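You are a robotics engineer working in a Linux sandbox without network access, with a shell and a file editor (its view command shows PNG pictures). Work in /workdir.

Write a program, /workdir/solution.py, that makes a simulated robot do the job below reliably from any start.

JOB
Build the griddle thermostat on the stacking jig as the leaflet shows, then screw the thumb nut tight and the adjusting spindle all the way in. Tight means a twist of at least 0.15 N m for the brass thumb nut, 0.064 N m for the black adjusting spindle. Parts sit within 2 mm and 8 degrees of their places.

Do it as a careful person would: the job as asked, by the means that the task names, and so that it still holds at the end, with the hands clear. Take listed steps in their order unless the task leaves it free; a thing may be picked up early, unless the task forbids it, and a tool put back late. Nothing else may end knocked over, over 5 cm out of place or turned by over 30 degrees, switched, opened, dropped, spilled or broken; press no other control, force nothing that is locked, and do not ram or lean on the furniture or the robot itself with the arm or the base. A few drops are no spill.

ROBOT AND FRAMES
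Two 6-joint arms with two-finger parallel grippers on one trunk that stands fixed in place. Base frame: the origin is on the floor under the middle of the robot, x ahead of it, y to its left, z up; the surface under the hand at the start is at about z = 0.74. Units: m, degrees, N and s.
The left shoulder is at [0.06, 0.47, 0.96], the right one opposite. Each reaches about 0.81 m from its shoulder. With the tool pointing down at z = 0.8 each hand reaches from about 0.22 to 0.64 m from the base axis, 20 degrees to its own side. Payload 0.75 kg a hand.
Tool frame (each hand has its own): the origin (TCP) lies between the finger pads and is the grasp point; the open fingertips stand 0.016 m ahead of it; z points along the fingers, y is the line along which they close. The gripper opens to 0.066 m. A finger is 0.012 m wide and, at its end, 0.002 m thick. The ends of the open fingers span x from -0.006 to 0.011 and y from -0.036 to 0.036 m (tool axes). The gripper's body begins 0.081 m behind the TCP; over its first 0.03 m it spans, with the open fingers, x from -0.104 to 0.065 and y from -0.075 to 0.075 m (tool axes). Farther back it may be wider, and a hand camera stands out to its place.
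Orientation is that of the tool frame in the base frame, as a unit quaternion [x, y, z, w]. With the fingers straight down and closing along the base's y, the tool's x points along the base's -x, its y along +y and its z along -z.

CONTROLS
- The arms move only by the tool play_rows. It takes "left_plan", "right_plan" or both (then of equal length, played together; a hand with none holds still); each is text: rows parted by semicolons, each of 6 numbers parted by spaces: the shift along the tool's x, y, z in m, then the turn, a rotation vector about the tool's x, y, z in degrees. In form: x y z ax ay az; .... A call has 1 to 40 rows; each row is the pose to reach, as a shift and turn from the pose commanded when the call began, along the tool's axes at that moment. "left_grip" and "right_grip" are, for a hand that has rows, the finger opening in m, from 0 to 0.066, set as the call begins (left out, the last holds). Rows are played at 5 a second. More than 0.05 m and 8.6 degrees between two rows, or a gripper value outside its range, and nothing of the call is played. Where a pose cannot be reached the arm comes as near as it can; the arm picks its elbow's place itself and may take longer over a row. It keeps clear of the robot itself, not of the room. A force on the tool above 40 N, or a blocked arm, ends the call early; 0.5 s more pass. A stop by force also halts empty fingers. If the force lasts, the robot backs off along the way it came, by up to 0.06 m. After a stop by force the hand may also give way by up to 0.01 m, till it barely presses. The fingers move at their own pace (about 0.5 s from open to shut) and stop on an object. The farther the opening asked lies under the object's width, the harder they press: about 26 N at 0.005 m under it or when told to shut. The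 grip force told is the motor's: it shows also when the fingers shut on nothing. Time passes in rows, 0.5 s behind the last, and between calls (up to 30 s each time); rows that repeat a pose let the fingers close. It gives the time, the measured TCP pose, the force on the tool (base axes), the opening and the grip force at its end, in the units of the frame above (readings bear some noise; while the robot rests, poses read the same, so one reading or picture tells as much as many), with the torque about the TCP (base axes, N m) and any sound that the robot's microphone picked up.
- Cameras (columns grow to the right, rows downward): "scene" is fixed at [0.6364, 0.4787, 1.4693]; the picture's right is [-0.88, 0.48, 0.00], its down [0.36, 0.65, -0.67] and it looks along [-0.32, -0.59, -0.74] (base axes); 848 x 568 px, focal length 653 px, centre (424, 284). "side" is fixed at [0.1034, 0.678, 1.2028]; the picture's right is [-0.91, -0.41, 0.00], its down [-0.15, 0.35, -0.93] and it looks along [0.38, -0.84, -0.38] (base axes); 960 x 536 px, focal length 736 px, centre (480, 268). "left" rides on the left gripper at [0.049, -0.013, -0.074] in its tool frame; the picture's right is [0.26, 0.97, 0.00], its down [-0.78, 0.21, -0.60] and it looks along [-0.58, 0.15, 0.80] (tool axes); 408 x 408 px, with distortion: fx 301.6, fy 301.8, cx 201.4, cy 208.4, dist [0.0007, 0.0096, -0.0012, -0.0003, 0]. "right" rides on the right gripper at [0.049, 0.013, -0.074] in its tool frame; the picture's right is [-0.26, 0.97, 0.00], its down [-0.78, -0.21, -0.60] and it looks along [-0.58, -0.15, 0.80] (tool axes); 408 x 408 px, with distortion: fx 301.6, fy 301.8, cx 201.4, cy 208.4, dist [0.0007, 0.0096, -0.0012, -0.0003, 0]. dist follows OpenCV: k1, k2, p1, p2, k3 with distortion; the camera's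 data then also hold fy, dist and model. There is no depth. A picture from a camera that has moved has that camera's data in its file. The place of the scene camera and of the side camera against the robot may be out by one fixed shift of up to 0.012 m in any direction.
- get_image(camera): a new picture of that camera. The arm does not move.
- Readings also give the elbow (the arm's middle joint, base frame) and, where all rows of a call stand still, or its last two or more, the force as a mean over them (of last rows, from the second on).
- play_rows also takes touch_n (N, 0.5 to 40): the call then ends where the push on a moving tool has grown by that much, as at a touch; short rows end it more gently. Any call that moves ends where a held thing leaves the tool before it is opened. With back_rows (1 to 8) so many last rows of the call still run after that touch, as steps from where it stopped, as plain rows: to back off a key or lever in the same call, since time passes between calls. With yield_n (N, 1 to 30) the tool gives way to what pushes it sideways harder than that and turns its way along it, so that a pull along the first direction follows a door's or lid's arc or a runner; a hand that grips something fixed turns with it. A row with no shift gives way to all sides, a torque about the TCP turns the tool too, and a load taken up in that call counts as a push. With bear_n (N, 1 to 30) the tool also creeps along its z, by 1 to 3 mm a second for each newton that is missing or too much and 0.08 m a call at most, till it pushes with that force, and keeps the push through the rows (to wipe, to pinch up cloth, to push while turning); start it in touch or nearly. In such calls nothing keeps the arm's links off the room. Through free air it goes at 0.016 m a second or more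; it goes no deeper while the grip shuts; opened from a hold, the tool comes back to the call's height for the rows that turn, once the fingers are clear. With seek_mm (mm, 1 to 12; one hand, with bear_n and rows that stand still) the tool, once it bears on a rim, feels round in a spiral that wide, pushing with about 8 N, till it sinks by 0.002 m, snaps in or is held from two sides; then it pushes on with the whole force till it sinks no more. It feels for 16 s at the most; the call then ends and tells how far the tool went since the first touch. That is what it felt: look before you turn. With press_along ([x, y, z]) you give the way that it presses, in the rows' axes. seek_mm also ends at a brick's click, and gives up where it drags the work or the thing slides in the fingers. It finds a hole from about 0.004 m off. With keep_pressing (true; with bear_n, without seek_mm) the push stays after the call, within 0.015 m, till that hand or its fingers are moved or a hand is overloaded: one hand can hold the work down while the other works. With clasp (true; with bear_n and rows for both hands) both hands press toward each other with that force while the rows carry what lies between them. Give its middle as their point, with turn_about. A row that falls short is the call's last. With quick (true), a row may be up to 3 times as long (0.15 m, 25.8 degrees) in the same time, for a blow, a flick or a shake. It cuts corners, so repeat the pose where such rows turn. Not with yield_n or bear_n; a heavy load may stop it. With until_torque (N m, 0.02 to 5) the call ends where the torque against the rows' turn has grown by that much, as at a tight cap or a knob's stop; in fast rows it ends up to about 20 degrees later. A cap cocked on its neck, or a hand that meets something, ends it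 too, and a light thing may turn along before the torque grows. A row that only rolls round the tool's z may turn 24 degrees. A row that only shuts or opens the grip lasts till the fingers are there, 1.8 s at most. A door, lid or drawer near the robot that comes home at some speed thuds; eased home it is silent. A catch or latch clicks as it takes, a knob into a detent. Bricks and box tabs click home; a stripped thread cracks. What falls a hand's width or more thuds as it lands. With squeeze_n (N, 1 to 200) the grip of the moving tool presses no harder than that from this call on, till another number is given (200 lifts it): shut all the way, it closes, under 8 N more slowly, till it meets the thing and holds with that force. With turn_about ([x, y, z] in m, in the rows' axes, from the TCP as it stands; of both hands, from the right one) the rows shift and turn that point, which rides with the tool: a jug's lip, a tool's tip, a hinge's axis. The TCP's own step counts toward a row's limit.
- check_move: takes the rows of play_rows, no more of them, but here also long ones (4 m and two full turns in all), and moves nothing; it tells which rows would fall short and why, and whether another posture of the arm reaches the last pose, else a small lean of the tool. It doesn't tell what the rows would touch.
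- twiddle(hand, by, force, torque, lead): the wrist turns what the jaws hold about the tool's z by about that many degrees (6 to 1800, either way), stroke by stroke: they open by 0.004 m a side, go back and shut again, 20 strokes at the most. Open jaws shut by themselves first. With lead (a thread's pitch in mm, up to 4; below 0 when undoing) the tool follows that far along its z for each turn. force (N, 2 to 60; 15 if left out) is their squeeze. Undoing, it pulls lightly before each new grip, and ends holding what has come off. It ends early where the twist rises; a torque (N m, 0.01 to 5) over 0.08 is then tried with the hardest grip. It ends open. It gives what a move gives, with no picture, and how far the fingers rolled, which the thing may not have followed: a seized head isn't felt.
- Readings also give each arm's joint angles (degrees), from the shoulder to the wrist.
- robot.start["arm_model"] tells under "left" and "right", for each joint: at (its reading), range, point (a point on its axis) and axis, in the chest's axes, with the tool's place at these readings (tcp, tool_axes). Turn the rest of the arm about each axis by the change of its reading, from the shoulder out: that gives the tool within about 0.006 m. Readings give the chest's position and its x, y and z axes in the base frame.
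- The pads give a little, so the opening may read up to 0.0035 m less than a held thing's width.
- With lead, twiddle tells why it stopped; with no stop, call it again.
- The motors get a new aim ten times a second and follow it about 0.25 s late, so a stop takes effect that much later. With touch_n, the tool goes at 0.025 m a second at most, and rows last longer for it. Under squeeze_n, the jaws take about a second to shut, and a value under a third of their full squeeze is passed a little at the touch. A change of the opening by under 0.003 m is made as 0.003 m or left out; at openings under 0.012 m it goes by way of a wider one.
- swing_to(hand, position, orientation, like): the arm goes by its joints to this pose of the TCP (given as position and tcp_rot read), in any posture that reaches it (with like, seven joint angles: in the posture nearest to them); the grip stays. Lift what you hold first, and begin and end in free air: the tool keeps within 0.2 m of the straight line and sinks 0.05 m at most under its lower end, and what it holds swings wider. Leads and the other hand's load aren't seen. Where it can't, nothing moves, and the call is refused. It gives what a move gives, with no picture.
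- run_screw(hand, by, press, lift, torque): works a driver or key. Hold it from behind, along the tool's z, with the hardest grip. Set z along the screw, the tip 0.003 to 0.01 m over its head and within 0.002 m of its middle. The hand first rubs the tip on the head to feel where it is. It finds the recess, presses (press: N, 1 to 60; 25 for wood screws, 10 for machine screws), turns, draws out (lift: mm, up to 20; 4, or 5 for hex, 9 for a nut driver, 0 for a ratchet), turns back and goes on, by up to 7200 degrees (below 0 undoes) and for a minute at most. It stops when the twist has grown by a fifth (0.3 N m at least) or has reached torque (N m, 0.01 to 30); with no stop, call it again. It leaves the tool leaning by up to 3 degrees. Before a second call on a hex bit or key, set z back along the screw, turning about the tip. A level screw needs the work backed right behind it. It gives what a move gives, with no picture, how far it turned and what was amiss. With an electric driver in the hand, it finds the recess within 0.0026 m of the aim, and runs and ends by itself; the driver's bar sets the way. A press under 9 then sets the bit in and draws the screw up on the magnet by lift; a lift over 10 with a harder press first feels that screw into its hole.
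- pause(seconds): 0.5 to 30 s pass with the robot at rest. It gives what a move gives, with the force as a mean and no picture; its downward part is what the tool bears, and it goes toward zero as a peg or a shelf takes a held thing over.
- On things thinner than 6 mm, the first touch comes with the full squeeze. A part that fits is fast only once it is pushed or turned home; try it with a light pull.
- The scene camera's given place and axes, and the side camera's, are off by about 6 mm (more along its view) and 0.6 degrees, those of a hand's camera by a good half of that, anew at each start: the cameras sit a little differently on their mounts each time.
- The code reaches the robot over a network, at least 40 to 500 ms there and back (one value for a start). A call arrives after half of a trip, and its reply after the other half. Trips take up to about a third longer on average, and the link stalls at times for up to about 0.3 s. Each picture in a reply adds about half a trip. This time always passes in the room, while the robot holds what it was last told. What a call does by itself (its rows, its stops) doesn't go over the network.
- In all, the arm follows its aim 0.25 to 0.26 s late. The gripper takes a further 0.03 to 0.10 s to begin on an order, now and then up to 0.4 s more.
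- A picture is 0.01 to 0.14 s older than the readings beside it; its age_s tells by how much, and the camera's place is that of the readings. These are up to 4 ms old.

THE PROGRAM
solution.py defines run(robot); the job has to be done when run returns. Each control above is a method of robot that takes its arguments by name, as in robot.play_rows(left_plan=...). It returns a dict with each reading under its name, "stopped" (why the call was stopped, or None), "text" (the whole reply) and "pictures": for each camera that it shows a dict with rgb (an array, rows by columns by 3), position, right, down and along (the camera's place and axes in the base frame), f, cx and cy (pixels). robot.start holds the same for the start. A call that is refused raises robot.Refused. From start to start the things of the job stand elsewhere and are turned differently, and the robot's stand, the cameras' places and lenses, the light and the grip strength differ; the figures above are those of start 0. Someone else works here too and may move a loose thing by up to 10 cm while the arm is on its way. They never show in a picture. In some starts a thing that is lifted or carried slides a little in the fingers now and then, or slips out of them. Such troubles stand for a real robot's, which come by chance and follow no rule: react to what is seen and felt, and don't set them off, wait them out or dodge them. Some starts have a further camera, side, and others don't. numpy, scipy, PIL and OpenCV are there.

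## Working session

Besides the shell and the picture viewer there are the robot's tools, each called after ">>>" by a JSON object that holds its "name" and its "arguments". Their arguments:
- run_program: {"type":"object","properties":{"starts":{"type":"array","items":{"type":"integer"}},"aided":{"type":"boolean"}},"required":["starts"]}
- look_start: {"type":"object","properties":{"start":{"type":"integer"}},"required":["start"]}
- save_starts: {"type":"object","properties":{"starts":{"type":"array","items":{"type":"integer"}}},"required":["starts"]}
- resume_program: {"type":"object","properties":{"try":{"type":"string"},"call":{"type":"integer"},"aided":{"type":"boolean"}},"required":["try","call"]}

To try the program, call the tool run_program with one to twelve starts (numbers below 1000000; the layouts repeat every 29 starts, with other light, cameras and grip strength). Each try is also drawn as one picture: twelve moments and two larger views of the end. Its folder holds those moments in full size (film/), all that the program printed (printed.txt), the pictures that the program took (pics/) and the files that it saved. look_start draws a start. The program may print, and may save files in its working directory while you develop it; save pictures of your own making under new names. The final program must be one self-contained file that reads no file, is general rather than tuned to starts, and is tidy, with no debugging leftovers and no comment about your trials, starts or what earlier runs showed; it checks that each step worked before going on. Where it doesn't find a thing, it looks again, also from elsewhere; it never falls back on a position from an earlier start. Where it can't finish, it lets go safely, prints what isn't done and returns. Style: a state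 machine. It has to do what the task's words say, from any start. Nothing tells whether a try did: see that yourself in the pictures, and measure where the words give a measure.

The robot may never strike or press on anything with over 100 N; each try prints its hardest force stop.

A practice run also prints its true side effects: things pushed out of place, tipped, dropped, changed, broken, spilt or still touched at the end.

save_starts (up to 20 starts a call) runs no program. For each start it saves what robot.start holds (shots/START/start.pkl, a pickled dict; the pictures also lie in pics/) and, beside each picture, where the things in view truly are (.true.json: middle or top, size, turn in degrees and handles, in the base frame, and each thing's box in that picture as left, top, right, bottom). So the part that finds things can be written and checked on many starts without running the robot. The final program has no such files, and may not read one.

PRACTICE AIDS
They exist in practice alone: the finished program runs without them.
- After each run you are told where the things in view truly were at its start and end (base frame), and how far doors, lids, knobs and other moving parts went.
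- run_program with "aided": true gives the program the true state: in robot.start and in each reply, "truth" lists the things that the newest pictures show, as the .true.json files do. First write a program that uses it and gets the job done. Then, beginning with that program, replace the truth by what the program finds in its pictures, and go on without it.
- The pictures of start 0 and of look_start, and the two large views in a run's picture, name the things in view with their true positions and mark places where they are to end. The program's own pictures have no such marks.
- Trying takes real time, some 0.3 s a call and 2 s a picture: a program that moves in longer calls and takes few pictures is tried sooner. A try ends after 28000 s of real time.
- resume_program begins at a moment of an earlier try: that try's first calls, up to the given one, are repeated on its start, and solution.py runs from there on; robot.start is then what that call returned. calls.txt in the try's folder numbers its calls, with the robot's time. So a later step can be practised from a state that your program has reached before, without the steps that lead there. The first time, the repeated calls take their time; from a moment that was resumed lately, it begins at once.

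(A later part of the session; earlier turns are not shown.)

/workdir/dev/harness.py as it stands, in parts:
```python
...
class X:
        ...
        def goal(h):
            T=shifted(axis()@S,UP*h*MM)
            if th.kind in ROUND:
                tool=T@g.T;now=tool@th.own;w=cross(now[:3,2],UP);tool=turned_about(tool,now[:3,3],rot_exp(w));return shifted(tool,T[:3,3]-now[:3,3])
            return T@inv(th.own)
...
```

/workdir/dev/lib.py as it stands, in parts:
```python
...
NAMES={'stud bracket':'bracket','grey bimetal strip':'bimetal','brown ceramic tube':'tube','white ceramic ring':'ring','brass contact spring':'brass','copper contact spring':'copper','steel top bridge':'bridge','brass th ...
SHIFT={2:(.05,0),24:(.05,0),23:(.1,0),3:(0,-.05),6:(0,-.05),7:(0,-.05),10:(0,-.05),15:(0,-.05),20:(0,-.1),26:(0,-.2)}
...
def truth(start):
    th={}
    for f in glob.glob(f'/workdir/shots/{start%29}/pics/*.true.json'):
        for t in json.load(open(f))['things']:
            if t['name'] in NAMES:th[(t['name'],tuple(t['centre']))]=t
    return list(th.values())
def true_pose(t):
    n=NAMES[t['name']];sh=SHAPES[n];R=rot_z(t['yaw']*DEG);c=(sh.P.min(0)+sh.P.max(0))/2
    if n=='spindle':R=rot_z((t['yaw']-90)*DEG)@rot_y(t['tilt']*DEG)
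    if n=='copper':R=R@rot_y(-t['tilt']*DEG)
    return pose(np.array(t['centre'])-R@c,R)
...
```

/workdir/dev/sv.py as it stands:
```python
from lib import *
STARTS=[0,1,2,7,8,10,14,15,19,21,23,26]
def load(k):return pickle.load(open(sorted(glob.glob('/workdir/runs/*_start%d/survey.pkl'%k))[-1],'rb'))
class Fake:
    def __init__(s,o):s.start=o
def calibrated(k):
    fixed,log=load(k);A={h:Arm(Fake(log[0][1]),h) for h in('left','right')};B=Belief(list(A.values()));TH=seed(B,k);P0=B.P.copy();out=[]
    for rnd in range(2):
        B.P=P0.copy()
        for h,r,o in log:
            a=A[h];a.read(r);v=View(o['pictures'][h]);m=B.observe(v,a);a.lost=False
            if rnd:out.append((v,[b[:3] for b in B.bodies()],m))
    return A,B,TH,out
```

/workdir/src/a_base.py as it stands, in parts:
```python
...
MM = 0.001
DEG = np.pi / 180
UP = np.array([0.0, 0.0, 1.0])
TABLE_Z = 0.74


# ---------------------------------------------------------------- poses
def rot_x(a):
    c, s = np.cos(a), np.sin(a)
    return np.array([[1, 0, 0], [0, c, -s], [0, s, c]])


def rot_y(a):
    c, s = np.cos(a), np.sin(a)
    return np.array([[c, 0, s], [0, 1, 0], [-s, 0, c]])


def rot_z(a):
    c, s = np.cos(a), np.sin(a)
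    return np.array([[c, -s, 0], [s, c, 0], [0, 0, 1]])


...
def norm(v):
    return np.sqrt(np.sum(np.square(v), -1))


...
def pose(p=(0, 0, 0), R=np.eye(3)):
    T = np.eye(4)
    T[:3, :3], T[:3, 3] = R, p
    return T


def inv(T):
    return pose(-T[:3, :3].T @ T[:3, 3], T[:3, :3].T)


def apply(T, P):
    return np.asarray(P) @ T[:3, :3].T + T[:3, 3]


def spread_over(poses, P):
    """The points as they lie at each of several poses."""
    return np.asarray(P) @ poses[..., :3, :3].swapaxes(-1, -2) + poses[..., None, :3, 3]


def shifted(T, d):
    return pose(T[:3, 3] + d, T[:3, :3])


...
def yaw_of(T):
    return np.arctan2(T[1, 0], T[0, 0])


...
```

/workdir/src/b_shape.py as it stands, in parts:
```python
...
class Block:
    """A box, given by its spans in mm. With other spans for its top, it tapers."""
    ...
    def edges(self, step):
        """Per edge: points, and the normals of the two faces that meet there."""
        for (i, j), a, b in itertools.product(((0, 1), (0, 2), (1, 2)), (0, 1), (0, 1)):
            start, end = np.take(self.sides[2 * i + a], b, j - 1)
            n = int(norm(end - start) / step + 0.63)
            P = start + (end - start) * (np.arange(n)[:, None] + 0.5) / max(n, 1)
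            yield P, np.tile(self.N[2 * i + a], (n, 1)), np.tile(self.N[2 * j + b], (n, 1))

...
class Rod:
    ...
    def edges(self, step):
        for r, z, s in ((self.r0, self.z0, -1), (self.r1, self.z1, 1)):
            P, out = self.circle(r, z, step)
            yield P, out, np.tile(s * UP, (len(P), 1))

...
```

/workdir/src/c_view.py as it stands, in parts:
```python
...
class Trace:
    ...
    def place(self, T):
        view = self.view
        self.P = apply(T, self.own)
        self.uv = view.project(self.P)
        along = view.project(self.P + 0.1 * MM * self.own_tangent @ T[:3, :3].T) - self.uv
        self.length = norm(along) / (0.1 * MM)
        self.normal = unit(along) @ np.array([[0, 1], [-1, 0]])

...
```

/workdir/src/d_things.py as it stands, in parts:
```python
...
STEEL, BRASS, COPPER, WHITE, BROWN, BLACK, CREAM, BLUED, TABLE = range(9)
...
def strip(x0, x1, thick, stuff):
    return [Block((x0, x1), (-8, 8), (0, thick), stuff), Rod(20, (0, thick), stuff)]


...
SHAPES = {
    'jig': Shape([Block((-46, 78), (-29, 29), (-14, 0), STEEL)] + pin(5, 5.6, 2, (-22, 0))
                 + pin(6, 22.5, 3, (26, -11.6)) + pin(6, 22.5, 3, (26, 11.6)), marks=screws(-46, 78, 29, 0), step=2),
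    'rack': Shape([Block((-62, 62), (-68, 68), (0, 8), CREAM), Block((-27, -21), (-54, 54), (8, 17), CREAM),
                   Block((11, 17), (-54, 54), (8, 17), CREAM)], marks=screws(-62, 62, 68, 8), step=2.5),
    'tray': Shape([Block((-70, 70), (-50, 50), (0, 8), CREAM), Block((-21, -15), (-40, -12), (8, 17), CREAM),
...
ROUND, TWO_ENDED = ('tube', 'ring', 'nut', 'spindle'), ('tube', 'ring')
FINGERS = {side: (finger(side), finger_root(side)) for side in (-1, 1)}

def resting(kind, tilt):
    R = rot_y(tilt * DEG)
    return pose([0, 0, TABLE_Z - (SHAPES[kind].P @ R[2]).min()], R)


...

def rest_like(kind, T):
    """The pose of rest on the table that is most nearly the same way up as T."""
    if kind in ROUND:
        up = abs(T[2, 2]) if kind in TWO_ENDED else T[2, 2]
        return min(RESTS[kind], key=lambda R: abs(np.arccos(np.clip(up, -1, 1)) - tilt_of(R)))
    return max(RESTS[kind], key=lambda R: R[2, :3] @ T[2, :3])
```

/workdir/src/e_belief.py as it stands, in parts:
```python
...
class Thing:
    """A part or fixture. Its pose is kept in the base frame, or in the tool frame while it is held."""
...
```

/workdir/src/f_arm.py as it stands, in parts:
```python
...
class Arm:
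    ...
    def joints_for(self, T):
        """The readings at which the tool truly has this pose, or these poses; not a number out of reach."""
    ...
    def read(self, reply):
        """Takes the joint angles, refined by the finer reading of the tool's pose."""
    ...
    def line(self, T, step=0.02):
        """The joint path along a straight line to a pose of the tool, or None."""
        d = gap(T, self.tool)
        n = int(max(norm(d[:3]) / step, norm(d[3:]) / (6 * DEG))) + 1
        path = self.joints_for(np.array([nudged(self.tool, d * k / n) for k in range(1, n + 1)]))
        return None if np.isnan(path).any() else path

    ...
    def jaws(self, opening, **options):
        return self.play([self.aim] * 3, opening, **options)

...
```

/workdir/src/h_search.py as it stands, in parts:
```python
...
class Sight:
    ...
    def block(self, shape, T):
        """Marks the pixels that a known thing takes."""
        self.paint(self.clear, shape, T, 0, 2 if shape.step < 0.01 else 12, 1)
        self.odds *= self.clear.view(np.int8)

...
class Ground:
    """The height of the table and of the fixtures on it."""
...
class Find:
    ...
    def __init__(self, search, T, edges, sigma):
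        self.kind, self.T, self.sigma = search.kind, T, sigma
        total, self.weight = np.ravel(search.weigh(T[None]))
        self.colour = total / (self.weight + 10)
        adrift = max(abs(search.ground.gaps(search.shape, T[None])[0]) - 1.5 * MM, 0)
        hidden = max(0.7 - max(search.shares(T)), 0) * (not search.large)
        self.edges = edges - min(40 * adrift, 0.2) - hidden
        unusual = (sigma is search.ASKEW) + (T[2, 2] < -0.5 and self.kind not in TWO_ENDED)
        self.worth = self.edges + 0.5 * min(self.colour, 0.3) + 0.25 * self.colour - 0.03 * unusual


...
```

```bash
cd /workdir && python3 - <<'E'
s=open('/workdir/src/d_things.py').read()
old=s[s.index("def resting("):s.index("def rest_like")]
new='''def resting(kind, pitch, roll=0):
    R = rot_y(pitch * DEG) @ rot_x(roll * DEG)
    return pose([0, 0, TABLE_Z - (SHAPES[kind].P @ R[2]).min()], R)


RESTS = {kind: [resting(kind, *np.atleast_1d(turn)) for turn in turns] for kind, turns in {
    'jig': (0,), 'rack': (0,), 'tray': (0,), 'leaflet': (0,), 'bracket': (0, (-2, 90), (-2, -90)),
    'bimetal': (0, 188.8), 'brass': (0, 175.6), 'copper': (-3.3, 172.5), 'bridge': (0, 191.1, (2, 98), (2, -98)),
    'tube': (0, 90), 'ring': (0, 90), 'nut': (0, 180, 90), 'spindle': (67, 180)}.items()}


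'''
s=s.replace(old,new)
open('/workdir/src/d_things.py','w').write(s)
s=open('/workdir/src/h_search.py').read()
s=s.replace('''        unusual = (sigma is search.ASKEW) + (T[2, 2] < -0.5 and self.kind not in TWO_ENDED)
''','''        overturned = self.kind not in TWO_ENDED and T[2, 2] < (-0.5 if self.kind in ROUND else 0.5)
        unusual = int(sigma is search.ASKEW) + int(overturned)
''')
open('/workdir/src/h_search.py','w').write(s)
E
cat > src/g_plan.py <<'E'
# ---------------------------------------------------------------- choosing grips

TIP = np.array([3.4, 0.4, 16]) * MM
DOWN = np.diag([-1.0, 1.0, -1.0])
JAW = Block((-22.6, 19.5), (6, 26.5), (-40, 16), BLACK, top=((-1.5, 8.3), (0, 1.5)))
JAW_ROOT = Block((-24, 27), (6, 42), (-81, -40), BLACK)
BODY = Block((-104, 65), (-75, 75), (-111, -81), BLACK)
WRIST = Block((-60, 65), (-55, 55), (-230, -111), BLACK)
HOUSING = np.concatenate([P for block in (BODY, WRIST) for P, _, _ in block.edges(0.04)] + [BODY.rim, WRIST.rim])
PICK_PLAY, RELEASE_PLAY = 9 * MM, 6 * MM


class Grip:
    """A way to hold a part: the tool's pose in the part's frame, and the width between the jaws."""

    def __init__(self, T, width, worth=0.0):
        self.T, self.width, self.worth = T, width, worth


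def grip_at(point, turn, lean, width, worth=0.0, beyond=0.0):
    """The grip whose fingertips lie at a point of the part, or beyond it. The hand leans about the jaws' line."""
    R = rot_z(turn * DEG) @ rot_y(lean * DEG) @ DOWN
    return Grip(pose((np.array(point) + R[:, 2] * beyond) * MM - R @ TIP, R), width * MM, worth)


LEANS = [s * a for a in (0, 8, 14, 20, 25, 30, 35, 40, 45, 50, 55) for s in (1, -1)][1:]
SIDEWAYS = [s * a for a in range(65, 126, 10) for s in (1, -1)]
OVERHEAD = range(135, 226, 15)


def corner_drop(lean):
    """How far the lowest corner of a leaning fingertip lies under its middle, in mm."""
    return 4.9 * abs(np.sin(lean * DEG))


def edge_grips(places, thick, under):
    """Grips on a strip's edges, with the fingers reaching more or less far past it, from above and from below."""
    depths = ((3, 0), (2.1, 1), (1.4, 3))
    return ([grip_at((x, 0, corner_drop(lean) - depth), turn, lean, 16, worth - loss)
             for x, worth in places for depth, loss in depths for turn in (0, 180) for lean in LEANS]
            + [grip_at((x, 0, thick + depth - corner_drop(lean)), turn, lean, 16, -loss)
               for x in under for depth, loss in depths for turn in (0, 180) for lean in OVERHEAD])


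def knob_grips(x, foot, top, width, worth, turns=range(0, 360, 30)):
    """Grips on something that stands up from a strip."""
    return [grip_at((x, 0, foot + 0.9 + corner_drop(lean)), turn, lean, width, worth - max(corner_drop(lean) - 2, 0))
            for turn in turns for lean in LEANS if foot + corner_drop(lean) < top - 4]


def round_grips(height, centre, width, leans=()):
    """Grips on a round part: from above with the fingertips at this height, and from other sides past its centre."""
    return ([grip_at((0, 0, height), 0, lean, width) for lean in LEANS]
            + [grip_at((0, 0, centre), 0, lean, width, -1, min(3.5, width * 0.2)) for lean in leans])


NEAR_HOLE = ((11, -0.5), (14, 0), (17, -0.5))
GRIPS = {
    'bracket': [grip_at((0, 0, 20), turn, lean, 6) for turn in range(0, 360, 15) for lean in LEANS]
    + [grip_at((0, 0, 20), turn, lean, 6, -2, 2.5) for turn in (90, 270) for lean in SIDEWAYS],
    'bimetal': edge_grips(NEAR_HOLE, 1.2, (30, 35)) + knob_grips(44, 1.2, 9, 7, -4),
    'brass': edge_grips(NEAR_HOLE, 1.1, (30, 36)) + knob_grips(-34.4, 1.1, 11, 10, -5, (0, 180)),
    'copper': edge_grips(NEAR_HOLE + ((21, -1.5),), 1.1, (30, 36)) + knob_grips(-25.4, 1.1, 11, 10, -5, (0, 180)),
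    'bridge': edge_grips(((13, 0), (17, 0), (22, -0.5), (27, -1.5)), 2.4, (30, 37, 44, 51, 58))
    + knob_grips(44, 2.4, 11.6, 14.6, -3),
    'tube': round_grips(14, 15, 11.8, SIDEWAYS),
    'ring': round_grips(3.2, 4, 22),
    'nut': round_grips(6, 8, 23.6, OVERHEAD),
    'spindle': round_grips(28, 30, 25, SIDEWAYS + list(OVERHEAD)),
}


def hand_room(tool, opening, cloud):
    """The least gaps of the fingers and of the rest of the hand to a cloud, and of the fingers to the table."""
    Q = apply(inv(tool), cloud)
    half = np.c_[Q[:, 0], np.abs(Q[:, 1] - TIP[1]) - opening / 2, Q[:, 2]]
    fingers = JAW.depth(half[norm(half) < 0.07]).min(initial=1)
    rest = min(BODY.depth(Q).min(initial=1), WRIST.depth(Q).min(initial=1), JAW_ROOT.depth(half).min(initial=1))
    tips = JAW.rim + [0, opening / 2, 0]
    return fingers, rest, apply(tool, np.r_[tips, tips * [1, -1, 1]])[:, 2].min() - TABLE_Z


def housing_room(tools):
    """How far the hand's housing keeps from the table and from the robot's platform."""
    P = spread_over(tools, HOUSING)
    return np.minimum(P[..., 2] - TABLE_Z, np.maximum(P[..., 0] - PLATFORM_X, P[..., 2] - PLATFORM_Z)).min(-1)


def cloud_of(things, near, radius=0.25):
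    P = np.concatenate([apply(t.T, np.r_[t.shape.skin, t.shape.P[::2]]) for t in things])
    rim = np.linspace([PLATFORM_X, -0.6, PLATFORM_Z], [PLATFORM_X, 0.6, PLATFORM_Z], 150)
    P = np.r_[P, rim, rim - 0.03 * UP, rim - 0.06 * UP]
    return P[norm(P[:, :2] - near[:2]) < radius]


def like_poses(kind, T):
    """The poses in which a part looks the same as at T. Those of a lying one have its y axis nearly level."""
    if kind not in ROUND:
        return np.array([T])
    if abs(T[2, 2]) > 0.95:
        spins = np.arange(0, 360, 10) * DEG
    else:
        spins = np.arctan2(T[2, 1], T[2, 0]) + np.add.outer((0, 180), (0, 12, -12, 24, -24, 36, -36)).ravel() * DEG
    found = [T @ pose(R=rot_z(a)) for a in spins]
    if kind in TWO_ENDED:
        found += [S @ pose(2 * SHAPES[kind].centre, DOWN) for S in found]
    return np.array(found)


def reach_score(arm, tools):
    """How well the arm gets to these poses from above, and how well its camera sees then: about 0 at best."""
    above = tools.copy()
    above[..., 2, 3] += 0.07
    ease = np.minimum(arm.ease(tools), arm.ease(above))
    lean = np.arccos(np.clip(-tools[..., 2, 2], -1, 1)) / DEG
    score = (np.minimum(ease - 14, 0) * 0.6 - lean / 24 - np.maximum(lean - 55, 0) / 2
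             + 0.5 * (tools[..., 2, 0] > 0.05) - 8 * tools[..., 2, 1] ** 2)
    score[(ease < 4) | (lean > 68)] = -np.inf
    room = housing_room(tools[score > -np.inf]) / MM
    score[score > -np.inf] += np.where(room > 6, np.minimum(room - 20, 0) * 0.4, -np.inf)
    return score


def room_score(tool, opening, cloud):
    fingers, rest, table = np.min([hand_room(shifted(tool, h * MM * UP), opening, cloud) for h in (2, 14)], 0) / MM
    if fingers < 0.8 or rest < 6 or table < 1.8:
        return -np.inf
    return min(fingers - 4, 0) * 1.5 + min(rest - 20, 0) * 0.4


class Stance:
    """How well each arm can use each grip on a part at one place."""

    def __init__(self, arms, kind, T, others, play, grips=None):
        self.arms, self.grips, self.poses, self.play = arms, grips or GRIPS[kind], like_poses(kind, T), play
        self.tools = self.poses @ np.array([g.T for g in self.grips])[:, None]
        self.scores = np.array([reach_score(arm, self.tools) for arm in arms])
        self.others, self.cloud, self.checked = others, None, set()

    def check(self, arm, grip):
        """Takes the hand's room into the best score of this arm and grip. False if it was in already."""
        at = grip, self.scores[arm, grip].argmax()
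        if at in self.checked:
            return False
        if self.cloud is None:
            self.cloud = cloud_of(self.others, self.poses[0, :3, 3])
        self.checked.add(at)
        self.scores[(slice(None),) + at] += room_score(self.tools[at], self.grips[grip].width + self.play, self.cloud)
        return True


class Carry:
    """The best arm and grip for taking a part through some stances, with its pose at the first and the last."""

    def __init__(self, *stances, floor=-np.inf, bias=0):
        worth = np.array([g.worth for g in stances[0].grips]) + bias
        while True:
            total = sum(s.scores.max(2) for s in stances) + worth
            at = np.unravel_index(total.argmax(), total.shape)
            self.score = total[at]
            if self.score <= floor or not any(s.check(*at) for s in stances[::-1]):
                break
        self.arm, self.grip = stances[0].arms[at[0]], stances[0].grips[at[1]]
        self.start, self.to = (s.poses[s.scores[at].argmax()] for s in (stances[0], stances[-1]))
        self.route = 'goal'


def resting_places(part, rests, others, goal):
    """Poses on free table where the part could be laid down, each with its detour, the least first."""
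    cloud = cloud_of(others, goal, 1)[::3, :2]
    spots = np.array(list(itertools.product(np.arange(0.27, 0.6, 0.04), np.arange(-0.4, 0.41, 0.04))))
    detours = 10 * norm(spots - goal[:2]) + 5 * norm(spots - part.T[:2, 3])
    for detour, (x, y) in zip(np.sort(detours), spots[detours.argsort()]):
        near = cloud[norm(cloud - (x, y)) < 0.09]
        for rest in rests:
            for yaw in range(0, 1 if part.kind in ROUND and abs(rest[2, 2]) > 0.95 else 360, 30):
                T = pose(R=rot_z(yaw * DEG)) @ rest
                T[:2, 3] += (x, y) - apply(T, part.shape.centre)[:2]
                if not len(near) or norm(apply(T, part.shape.P[::12])[:, None, :2] - near).min() > 0.024:
                    yield detour, T


def by_the_table(arms, part, begin, end, best, good=-12.0):
    """A better way than the best so far, on which the part is laid down and taken anew, if there is one."""
    rests = RESTS[part.kind][:1] + [rest_like(part.kind, part.T)]
    places = resting_places(part, rests[:1 if rests[0] is rests[1] else 2], end.others, end.poses[0, :3, 3])
    floor = best.score
    for count, (detour, T) in enumerate(places):
        if floor > good - count / 25 or count > 600:
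            break
        cost = 4 + detour
        there = Stance(begin.arms, part.kind, T, end.others, PICK_PLAY, begin.grips)
        first = Carry(begin, there, floor=floor + cost)
        if first.score > floor + cost:
            rest = floor + cost - first.score
            second = Carry(Stance(arms, part.kind, T, end.others, PICK_PLAY), end, floor=rest)
            if second.score > rest:
                floor, best, first.route = first.score + second.score - cost, first, 'table'
    return best


def plan_carry(arms, part, goal, things, shunned=()):
    """How to take the part toward its goal: straight there, by the table, or by the other hand. None if no way."""
    others = [t for t in things if t is not part]
    begin, end = Stance(arms, part.kind, part.T, others, PICK_PLAY), Stance(arms, part.kind, goal, others, RELEASE_PLAY)
    begin.scores -= 4 * np.array([shunned.count(g) for g in begin.grips])[:, None]
    if part.kind not in TWO_ENDED and part.T[2, 2] < -0.6:
        best = Carry(begin)
        best.route = 'hand'
    else:
        best = by_the_table(arms, part, begin, end, Carry(begin, end))
    return best if best.score > -np.inf else None


class Holding(Stance):
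    """A part as it lies in a hand."""

    def __init__(self, part, width):
        self.arms, self.grips, self.poses = [part.holder], [Grip(inv(part.own), width)], np.array([part.T])
        self.scores = np.zeros((1, 1, 1))

    def check(self, arm, grip):
        return False


def plan_placing(arms, part, width, goal, things, direct=True):
    """Where to take a part that is in a hand: to its goal or, failing that, to the table. None if nowhere."""
    others, begin = [t for t in things if t is not part], Holding(part, width)
    best = Carry(begin, Stance(begin.arms, part.kind, goal, others, RELEASE_PLAY, begin.grips))
    if not direct:
        best.score = -np.inf
    best = by_the_table(arms, part, begin, Stance(arms, part.kind, goal, others, RELEASE_PLAY), best, -16.0)
    return best if best.score > -np.inf else None


def plan_handover(taker, part, width, goal, things):
    """The other hand's grip on a held part, and the part's pose in the air for the change of hands."""
    giver, held = part.holder, inv(part.own)
    fingers = [apply(held @ pose([0, side * width / 2, 0]), np.r_[s.skin, s.P]) for side in FINGERS for s in FINGERS[side]]
    cloud = np.concatenate(fingers + [apply(held, HOUSING)])
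    end = Stance([taker], part.kind, goal, [t for t in things if t is not part], RELEASE_PLAY)
    worth = np.array([g.worth - 20 * (g.T[2, 2] > -0.5) for g in end.grips]) + np.maximum(end.scores[0].max(1), -10)
    spins = [pose(R=rot_z(a * DEG)) for a in range(0, 360 if part.kind in ROUND else 1, 45)]
    airs = np.tile(np.eye(4), (3000, 1, 1))
    airs[:, :3, :3] = Rotation.random(len(airs), random_state=0).as_matrix()
    airs[:, :3, 3] = np.random.default_rng(0).uniform((0.32, -0.08, 0.93), (0.44, 0.08, 1.02), (len(airs), 3))

    def comfort(arm, T):
        tools = airs @ np.array([T, T @ pose([0, 0, -0.07])])[:, None]
        toward = -arm.side * tools[0, :, 1, 2]
        return np.minimum(np.minimum(arm.ease(tools), (housing_room(tools) - 0.015) / MM).min(0), 25) + 10 * toward

    giving, found = comfort(giver, held), []
    for k in np.argsort(-worth):
        for T in (S @ end.grips[k].T for S in spins):
            gaps = [hand_room(T @ pose([0, 0, -h]), end.grips[k].width + PICK_PLAY, cloud)[:2] for h in (0, 0.02)]
            if np.min(gaps) > 5 * MM:
                both_arms = np.minimum(giving, comfort(taker, T))
                found.append((worth[k] + 0.5 * both_arms.max(), Grip(T, end.grips[k].width), airs[both_arms.argmax()]))
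        if len(found) > 15:
            break
    return max(found, key=lambda f: f[0])[1:] if found else (None, None)


class Strokes:
    """The arm, grip and arc with which an upright round part is best turned about its axis."""

    def __init__(self, arms, kind, axis, height, things):
        self.axis, self.score = axis, -np.inf
        width, cloud = GRIPS[kind][0].width / MM, cloud_of(things, axis[:3, 3])
        angles = np.arange(0, 720, 3) * DEG
        spins = np.array([axis @ pose(R=rot_z(a)) for a in angles])
        found = []
        for arm, lean in itertools.product(arms, LEANS):
            grip = grip_at((0, 0, height), 0, lean, width)
            ease = np.where(housing_room(spins @ grip.T) > 0.012, arm.ease(spins @ grip.T), -90)
            smooth = np.r_[np.abs(np.diff(arm.joints_for(spins @ grip.T), axis=0)).max(1) < 14 * DEG, False]
            for margin in (12, 9, 7, 5):
                good = np.r_[False, (ease > margin) & smooth, False]
                for a, b in zip(*(np.flatnonzero(np.diff(good.astype(int)) == d) for d in (1, -1))):
                    spare = max(b - a - 48, 0) // 2
                    arc = angles[a + spare:b - spare]
                    if len(arc) > 5 and arc[0] < 2 * np.pi:
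                        worth = 10 * np.log(len(arc) - 2) + 0.9 * margin - abs(lean) / 20 + (lean < 0)
                        found.append((worth, arm, grip, arc))
        for worth, arm, grip, arc in sorted(found, key=lambda f: -f[0])[:40]:
            room = min(room_score(axis @ pose(R=rot_z(a)) @ grip.T, grip.width + PICK_PLAY, cloud)
                       for a in np.linspace(arc[0], arc[-1], 5)) if worth > self.score else 0
            if worth + room > self.score:
                self.score, self.arm, self.grip, self.arc = worth + room, arm, grip, arc[::-1]

    def tools(self, origin, angles):
        """The tool's poses along the arc, for the part's origin at this point."""
        return np.array([pose(origin, self.axis[:3, :3] @ rot_z(a)) @ self.grip.T for a in angles])


def camera_aimed(arm, target, distance, slant, around, roll):
    """The tool's pose from which its camera shows the target in the clear part of the picture."""
    R = rot_z(around) @ rot_y(slant) @ DOWN @ rot_z(roll) @ rot_x(-12 * DEG)
    eye = target + rot_z(around) @ rot_y(slant) @ UP * distance
    return pose(eye, R) @ inv(arm.mount)
E
python3 - <<'E'
s=open('/workdir/src/a_base.py').read()
s=s.replace("TABLE_Z = 0.74\n","TABLE_Z = 0.74\nPLATFORM_X, PLATFORM_Z = 0.18, 0.833\n")
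open('/workdir/src/a_base.py','w').write(s)
E
cat > dev/t21.py <<'E'
from sv import *
STACK=(('bracket',0),('bimetal',2.5),('tube',3.7),('ring',3.7),('brass',11.7),('ring',12.8),('copper',20.8),('ring',21.9),('bridge',30.1),('nut',32.57),('spindle',23.7))
def tp(t,k):
    T=true_pose(t);n=NAMES[t['name']];sh=SHAPES[n];c=np.array(t['centre'])
    if n=='bridge' and t['tilt']>3:
        R={7:rot_x(-42*DEG),14:rot_x(-34*DEG),26:rot_y(13*DEG),17:rot_y(10*DEG),24:rot_y(8*DEG)}.get(k,rot_x(np.pi)@rot_y(11*DEG));R=rot_z(t['yaw']*DEG)@R;T=pose(c-R@sh.centre,R)
    if n=='tube' and t['tilt']>45:R=rot_z((t['yaw']-90)*DEG)@rot_y(np.pi/2);T=pose(c-R@sh.centre,R)
    return T
st=pickle.load(open('/workdir/shots/0/start.pkl','rb'))
for k in [int(a) for a in sys.argv[1:]]:
    A=[Arm(Fake(st),h) for h in('left','right')];off=np.r_[SHIFT.get(k,(0,0)),0];Rm=rot_z(-np.pi/2)
    TH=[Thing(n,pose(p+off,Rm)) for n,p in(('jig',(0.492,-0.008,0.754)),('rack',(0.472,0.176,0.74)),('tray',(0.492,-0.230,0.74)))]
    lf=[t for f in glob.glob(f'/workdir/shots/{k}/pics/*.true.json') for t in json.load(open(f))['things'] if t['name']=='leaflet']
    if lf:TH.append(Thing('leaflet',pose(lf[0]['centre'][:2]+[.74],rot_z(lf[0]['yaw']*DEG))))
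    G=Ground(TH[:3]);loose=[Thing(NAMES[t['name']],tp(t,k)) for t in truth(k)]
    for t in loose:t.own[2,3]-=G.gaps(t.shape,t.T[None])[0]
    TH+=loose;out=[];t0=time.time()
    for kind,z in STACK:
        c=[t for t in loose if t.kind==kind]
        if not c:out.append(kind+' unseen');continue
        p=c[0];loose.remove(p);goal=TH[0].T@pose([44*MM*(kind=='spindle'),0,z*MM]);c=plan_carry(A,p,goal,TH)
        if c is None:out.append('%s NONE %s'%(kind,np.round(p.T[:3,3],2)))
        elif c.route!='goal' or c.score<-9:
            out.append('%s %s %s %.0f'%(kind,c.route,c.arm.name[0],c.score))
            if c.route=='hand':
                p.holder=c.arm;p.own=inv(c.grip.T);g,air=plan_handover([a for a in A if a is not c.arm][0],p,c.grip.width,goal,TH);p.holder=None
                out.append('air %s'%(None if g is None else [np.round(x,2).tolist() for x in(apply(c.grip.T,TIP)*1e3,apply(g.T,TIP)*1e3,air[:3,3],(air@c.grip.T)[:3,2],(air@g.T)[:3,2])]))
        p.own=goal
        if kind in('nut','spindle'):s=Strokes(A,kind,goal,5.5 if kind=='nut' else 28,[t for t in TH if t is not p]);out.append('[%s %.0f° l%.0f]'%(s.arm.name[0],(s.arc[0]-s.arc[-1])/DEG,np.arcsin(s.grip.T[2,0])/DEG) if s.score>-np.inf else '[NO STROKES]')
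    print(k,'; '.join(out),'%.0fs'%(time.time()-t0),flush=True)
E
cd dev; export OPENBLAS_NUM_THREADS=1; (timeout 550 python3 t21.py $(seq 0 14) > /tmp/a.txt 2>&1 & timeout 550 python3 t21.py $(seq 15 28) > /tmp/b.txt 2>&1; wait; cat /tmp/a.txt /tmp/b.txt)
```

```text
0 copper table l -0; [r 105° l-35]; spindle table l -4; [r 141° l-25] 5s
1 copper goal l -12; [r 105° l-35]; [r 141° l-25] 3s
2 bimetal NONE [0.48 0.2  0.76]; brass goal l -12; copper table l -0; [r 72° l-40]; [r 105° l-35] 132s
3 bimetal table l -4; ring NONE [ 0.63 -0.03  0.74]; brass goal l -10; [r 138° l-20]; spindle goal r -10; [r 141° l-8] 28s
4 bracket goal r -11; [r 105° l-35]; spindle goal l -13; [r 141° l-25] 2s
5 bracket table r -1; tube goal l -9; [r 105° l-35]; [r 141° l-25] 3s
6 bracket table r -1; bimetal table l -4; brass goal l -10; copper table l -1; [r 138° l-20]; [r 141° l-8] 14s
7 bimetal table l -4; brass goal l -10; [r 138° l-20]; [r 141° l-8] 28s
8 [r 105° l-35]; [r 141° l-25] 3s
9 copper NONE [ 0.57 -0.06  0.74]; [r 105° l-35]; spindle table r -2; [r 141° l-25] 5s
10 bimetal table l -5; brass goal l -10; copper goal l -10; bridge hand r 0; air [[30.0, 0.0, 4.13], [13.0, 0.0, 0.75], [0.42, 0.05, 1.02], [0.15, 0.96, 0.25], [0.07, -0.95, 0.31]]; [r 138° l-20]; [r 141° l-8] 19s
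11 ring goal r -9; [r 105° l-35]; spindle table r -3; [r 141° l-25] 3s
12 [r 105° l-35]; spindle table l -5; [r 141° l-25] 3s
13 [r 105° l-35]; spindle NONE [0.51 0.   0.76]; [r 141° l-25] 5s
14 copper table r -17; [r 105° l-35]; [r 141° l-25] 63s
15 bimetal table l -4; brass goal l -10; copper NONE [0.54 0.11 0.75]; [r 138° l-20]; [r 141° l-8] 36s
16 bimetal goal l -9; [r 105° l-35]; [r 141° l-25] 4s
17 copper table l -2; [r 105° l-35]; [r 141° l-25] 6s
18 [r 105° l-35]; [r 141° l-25] 2s
19 [r 105° l-35]; [r 141° l-25] 3s
20 bimetal table l -4; brass table l -5; [r 141° l-8]; [r 144° l-8] 17s
21 ring goal l -9; copper goal l -11; bridge hand r -1; air [[30.0, 0.0, 4.13], [13.0, 0.0, 0.15], [0.36, -0.01, 0.94], [-0.48, 0.88, 0.01], [-0.42, -0.88, -0.2]]; [r 105° l-35]; spindle table l -4; [r 141° l-25] 3s
22 ring goal l -12; [r 105° l-35]; [r 141° l-25] 3s
23 bimetal NONE [0.53 0.2  0.76]; tube NONE [0.62 0.1  0.75]; ring goal l -9; brass NONE [0.57 0.19 0.76]; ring goal r -16; copper NONE [0.39 0.07 0.75]; [r 57° l-45]; [r 69° l-40] 177s
24 bimetal NONE [0.48 0.2  0.76]; ring goal r -9; brass goal l -12; copper table l -5; [r 72° l-40]; [r 105° l-35] 169s
25 copper table l -3; [r 105° l-35]; [r 141° l-25] 9s
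26 [r 144° l-8]; [r 144° l-8] 3s
27 [r 105° l-35]; [r 141° l-25] 4s
28 bimetal goal l -10; copper table l -0; [r 105° l-35]; [r 141° l-25] 5s
```

```bash
cd /workdir && python3 - <<'E'
s=open('/workdir/src/g_plan.py').read()
s=s.replace('''def round_grips(height''','''def tab_grips(x):
    return knob_grips(x, 1.1, 11, 1.1, -3, (90, 270)) + knob_grips(x, 1.1, 11, 10, -6, (0, 180))


def round_grips(height''')
s=s.replace("knob_grips(-34.4, 1.1, 11, 10, -5, (0, 180))","tab_grips(-34.45)").replace("knob_grips(-25.4, 1.1, 11, 10, -5, (0, 180))","tab_grips(-25.45)")
s=s.replace("turns=range(0, 360, 30)","turns=range(0, 360, 15)").replace("< top - 4]","< top - 3.7]")
s=s.replace("return ([grip_at((0, 0, height), 0, lean, width) for lean in LEANS]","return ([grip_at((0, 0, max(height, corner_drop(lean) + 0.5)), 0, lean, width) for lean in LEANS]")
old=s[s.index("    def __init__(self, arms, kind, T, others, play, grips=None):"):s.index("    def check(self, arm, grip):\n        \"\"\"Takes")]
new='''    def __init__(self, arms, kind, T, others, grips=None, seat=False):
        self.arms, self.grips, self.play = arms, grips or GRIPS[kind], RELEASE_PLAY if seat else PICK_PLAY
        poses, lifts = like_poses(kind, T), LET_GO.get(kind, (0,)) if seat else (0,)
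        self.poses = np.array([shifted(S, lift * MM * UP) for lift in lifts for S in poses])
        self.tools = self.poses @ np.array([g.T for g in self.grips])[:, None]
        self.scores = np.array([reach_score(arm, self.tools) for arm in arms]) - 0.4 * np.repeat(lifts, len(poses))
        self.others, self.cloud, self.checked = others, None, set()

'''
s=s.replace(old,new)
s=s.replace("PICK_PLAY, RELEASE_PLAY = 9 * MM, 6 * MM\n","""PICK_PLAY, RELEASE_PLAY = 9 * MM, 6 * MM
# The heights over its seat at which a part that is well on its way may be let go, in mm.
LET_GO = {'bimetal': (0, 4, 8, 12, 16), 'brass': (0, 4, 7), 'copper': (0, 2), 'ring': (0, 3), 'tube': (0, 6)}
""")
s=s.replace("Stance(begin.arms, part.kind, T, end.others, PICK_PLAY, begin.grips)","Stance(begin.arms, part.kind, T, end.others, begin.grips)")
s=s.replace("Stance(arms, part.kind, T, end.others, PICK_PLAY)","Stance(arms, part.kind, T, end.others)")
s=s.replace("Stance(arms, part.kind, part.T, others, PICK_PLAY), Stance(arms, part.kind, goal, others, RELEASE_PLAY)","Stance(arms, part.kind, part.T, others), Stance(arms, part.kind, goal, others, seat=True)")
s=s.replace("Stance(begin.arms, part.kind, goal, others, RELEASE_PLAY, begin.grips)","Stance(begin.arms, part.kind, goal, others, begin.grips, seat=True)")
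s=s.replace("Stance(arms, part.kind, goal, others, RELEASE_PLAY)","Stance(arms, part.kind, goal, others, seat=True)")
s=s.replace("[t for t in things if t is not part], RELEASE_PLAY)","[t for t in things if t is not part], seat=True)")
s=s.replace('''    floor = best.score
    for count, (detour, T) in enumerate(places):
        if floor > good - count / 25 or count > 600:
            break
''','''    floor = best.score
    ceiling = Carry(begin).score + Carry(end).score - 8 if floor < good else floor
    for count, (detour, T) in enumerate(places):
        if floor >= min(good - count / 25, ceiling) or count > 500:
            break
''')
s=s.replace("def __init__(self, *stances, floor=-np.inf, bias=0):","def __init__(self, *stances, floor=-np.inf):").replace("stances[0].grips]) + bias","stances[0].grips])")
open('/workdir/src/g_plan.py','w').write(s)
s=open('/workdir/dev/t21.py').read()
s=s.replace("""        if c is None:out.append('%s NONE %s'%(kind,np.round(p.T[:3,3],2)))""","""        if c is None:
            O=[t for t in TH if t is not p];S1,S2=Stance(A,kind,p.T,O),Stance(A,kind,goal,O,seat=True);n=[(S.scores>-99).sum() for S in(S1,S2)]
            out.append('%s NONE %s yaw %.0f reach %s best %.0f %.0f'%(kind,np.round(p.T[:3,3],3),yaw_of(p.T)/DEG,np.array(n),Carry(S1).score,Carry(S2).score))""")
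s=s.replace("""out.append('%s %s %s %.0f'%(kind,c.route,c.arm.name[0],c.score))""","""out.append('%s %s %s %.0f w%.0f h%.0f'%(kind,c.route,c.arm.name[0],c.score,c.grip.width*1e3,(c.to-goal)[2,3]*1e3*(c.route=='goal')))""")
s=s.replace("c.score<-9:","c.score<-11 or kind in STRIPS and c.grip.width!=.016:").replace("if c.route=='hand':","if 0:").replace("if kind in('nut','spindle'):s=","if 0:s=")
open('/workdir/dev/t21.py','w').write(s)
E
cd dev; export OPENBLAS_NUM_THREADS=1; (timeout 550 python3 t21.py $(seq 0 14) > /tmp/a.txt 2>&1 & timeout 550 python3 t21.py $(seq 15 28) > /tmp/b.txt 2>&1; wait; cat /tmp/a.txt /tmp/b.txt)
```

```text
0 brass goal l -4 w1 h0; copper goal l -9 w1 h0; spindle table l -4 w25 h-0 2s
1 brass goal l -4 w1 h0; copper goal l -5 w1 h0 2s
2 bimetal goal l -23 w7 h16; brass goal l -8 w1 h0; copper table l -0 w16 h-0; bridge goal r -4 w15 h0 11s
3 bimetal table l -4 w7 h-0; ring NONE [ 0.63 -0.03  0.74] yaw -67 reach [  2 677] best -inf -0; brass goal l -10 w1 h0; copper goal r -4 w1 h0; bridge goal r -3 w15 h0 30s
4 bracket goal r -11 w6 h0; brass goal l -4 w1 h0; copper goal l -4 w1 h0; spindle goal l -13 w25 h0 1s
5 bracket table r -1 w6 h-0; brass goal l -4 w1 h0 3s
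6 bracket table r -1 w6 h-0; bimetal goal l -15 w16 h8; brass goal l -10 w1 h0; copper goal r -8 w1 h0; bridge goal r -3 w15 h0 10s
7 bimetal table l -4 w7 h-0; brass goal l -10 w1 h0; bridge goal r -5 w15 h0 30s
8 brass goal l -4 w1 h0 3s
9 brass goal l -4 w1 h0; copper table r -7 w1 h-0; spindle table r -2 w25 h-0 6s
10 bimetal goal l -15 w16 h8; brass goal l -10 w1 h0; bridge hand r 0 w16 h-0 17s
11 brass goal l -4 w1 h0; spindle table r -3 w25 h-0 3s
12 brass goal l -4 w1 h0; spindle table l -5 w25 h-0 3s
13 brass goal l -4 w1 h0; copper goal l -5 w1 h0; bridge goal r -4 w15 h0; spindle NONE [0.51 0.   0.76] yaw -141 reach [ 30 437] best -inf 0 3s
14 brass goal l -4 w1 h0; copper table r -17 w16 h-0; bridge goal r -4 w15 h0 5s
15 bimetal table l -4 w7 h-0; brass goal l -10 w1 h0; copper table l -5 w1 h-0; bridge goal r -3 w15 h0 35s
16 brass goal l -4 w1 h0; copper goal l -8 w10 h0; bridge goal r -3 w15 h0 6s
17 brass goal l -4 w1 h0; copper table l -2 w16 h-0 3s
18 brass goal l -4 w1 h0 2s
19 brass goal l -4 w1 h0; bridge goal r -3 w15 h0 3s
20 bimetal table l -4 w7 h-0; brass table l -3 w1 h-0; bridge goal r -3 w15 h0 18s
21 brass goal l -4 w1 h0; copper goal l -9 w1 h0; bridge hand r -1 w16 h-0; spindle table l -4 w25 h-0 2s
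22 brass goal l -4 w1 h0; ring goal l -12 w22 h0; bridge goal r -3 w15 h0 3s
23 bimetal table l -4 w7 h-0; tube NONE [0.62 0.1  0.75] yaw -98 reach [ 24 203] best -inf -5; brass goal l -16 w1 h4; ring goal r -13 w22 h3; copper NONE [0.39 0.07 0.75] yaw -8 reach [333   0] best 0 -inf; bridge goal r -6 w15 h0 80s
24 bimetal goal l -22 w7 h16; brass goal l -8 w1 h0; copper table l -5 w16 h-0; bridge goal r -4 w15 h0 12s
25 brass goal l -4 w1 h0; copper goal l -4 w1 h0; bridge goal r -3 w15 h0 3s
26 bimetal goal r -4 w7 h0 4s
27 brass goal l -4 w1 h0 4s
28 brass goal l -4 w1 h0; copper goal l -7 w1 h0; bridge goal r -3 w15 h0 3s
```

```bash
cd /workdir/dev && export OPENBLAS_NUM_THREADS=1 && cat > /tmp/d.py <<'E'
import sys;sys.path.insert(0,'/workdir/dev')
from sv import *
st=pickle.load(open('/workdir/shots/0/start.pkl','rb'));A=[Arm(Fake(st),h) for h in('left','right')]
print([ (t['name'][:12],t['centre'],t['tilt']) for t in truth(3) if t['centre'][0]>.58])
T=pose([.63,-.03,.74]);S=Stance(A,'ring',T,[]);print((S.scores>-99).sum((2)))
for g,tools in zip(S.grips,S.tools):
    e=A[1].ease(tools);k=e.argmax();print(round(np.arcsin(g.T[2,0])/DEG),'ease %.0f'%e[k],'room %.0f'%(housing_room(tools[k])*1e3),A[1].joints_for(tools[k])/DEG) if e[k]>-50 else 0
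for k in range(29):
    lf=[t for f in glob.glob(f'/workdir/shots/{k}/pics/*.true.json') for t in json.load(open(f))['things'] if t['name']=='leaflet']
    print(k,lf[0]['centre'][:2] if lf else None,end='; ')
E
python3 /tmp/d.py
```

```text
[('white cerami', [0.634, -0.032, 0.744], 0)]
[[0 0 0 0 0 0 0 0 0 0 0 0 0 0 0 0 0 0 0 0 0]
 [0 0 0 0 0 0 0 0 0 0 0 0 0 0 0 0 0 0 2 0 1]]
35 ease -2 room 21 [ 37.21  72.02  32.94   2.49  40.1  175.81]
-35 ease -5 room 47 [37.16 74.72 26.66  2.36 43.68 -4.04]
40 ease 2 room 9 [  39.57   68.24   43.    -12.44   29.73 -161.8 ]
-40 ease 1 room 38 [37.08 68.97 40.6   3.69 30.51 -5.42]
45 ease 4 room -3 [  39.8    65.91   50.52  -20.43   20.16 -153.77]
-45 ease 4 room 29 [37.01 66.13 49.03  6.19 19.98 -7.94]
50 ease 5 room -16 [ 34.03  65.4   54.59  48.19  16.43 122.57]
-50 ease 5 room 19 [ 39.86  65.    54.31 -34.46  13.4   40.1 ]
55 ease 5 room -28 [33.7  65.06 58.68 80.06 13.5  90.7 ]
-55 ease 5 room 10 [ 33.74  65.13  57.25  74.59  13.77 -83.66]
0 [0.712, 0.025]; 1 None; 2 [0.736, 0.082]; 3 None; 4 [0.753, -0.029]; 5 None; 6 None; 7 [0.697, -0.063]; 8 [0.695, 0.007]; 9 [0.758, -0.018]; 10 [0.761, -0.079]; 11 None; 12 None; 13 None; 14 [0.732, -0.028]; 15 [0.719, -0.086]; 16 None; 17 None; 18 None; 19 [0.685, -0.116]; 20 [0.718, -0.138]; 21 None; 22 None; 23 None; 24 None; 25 None; 26 None; 27 [0.763, -0.032]; 28 [0.692, -0.076]; 
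```

```bash
cd /workdir/dev && python3 - <<'E'
import pickle
st=pickle.load(open('/workdir/shots/0/start.pkl','rb'))
m=st['arm_model']['right'];print(type(m),[ (j['range']) for j in (m['joints'] if 'joints' in m else m)] if isinstance(m,(list,dict)) else m)
E
```

```text
Traceback (most recent call last):
  File "<stdin>", line 3, in <module>
TypeError: string indices must be integers, not 'str'
```

```bash
cd /workdir/dev && python3 - <<'E'
import pickle
st=pickle.load(open('/workdir/shots/0/start.pkl','rb'))
m=st['arm_model']['right']
for k,v in m.items():print(k,str(v)[:330])
E
```

```text
at [42.63, 15.49, 0.0, 82.47, 0.01, 83.27, 42.32]
range [[-175.0, 175.0], [-104.0, 70.0], [0.0, 0.0], [2.0, 178.0], [-175.0, 175.0], [-105.0, 126.0], [-175.0, 175.0]]
point [[0.06, -0.47, -0.0481], [0.06, -0.47, 0.0], [0.06, -0.47, 0.0], [0.1612, -0.3769, 0.2732], [0.3069, -0.2427, 0.2455], [0.3798, -0.1756, 0.2316], [0.3781, -0.1771, 0.1269]]
axis [[0.0, 0.0, 1.0], [-0.6773, 0.7357, 0.0], [0.0, 0.0, 0.0], [-0.6773, 0.7357, 0.0], [0.7286, 0.6708, -0.1386], [-0.6773, 0.7357, 0.0002], [-0.016, -0.0144, -0.9998]]
slides [False, False, False, False, False, False, False]
tcp [0.3766, -0.1785, 0.0319]
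tool_axes [[-0.9999, -0.0046, 0.0153], [-0.0048, 0.9999, -0.0144], [-0.0152, -0.0144, -0.9998]]
```

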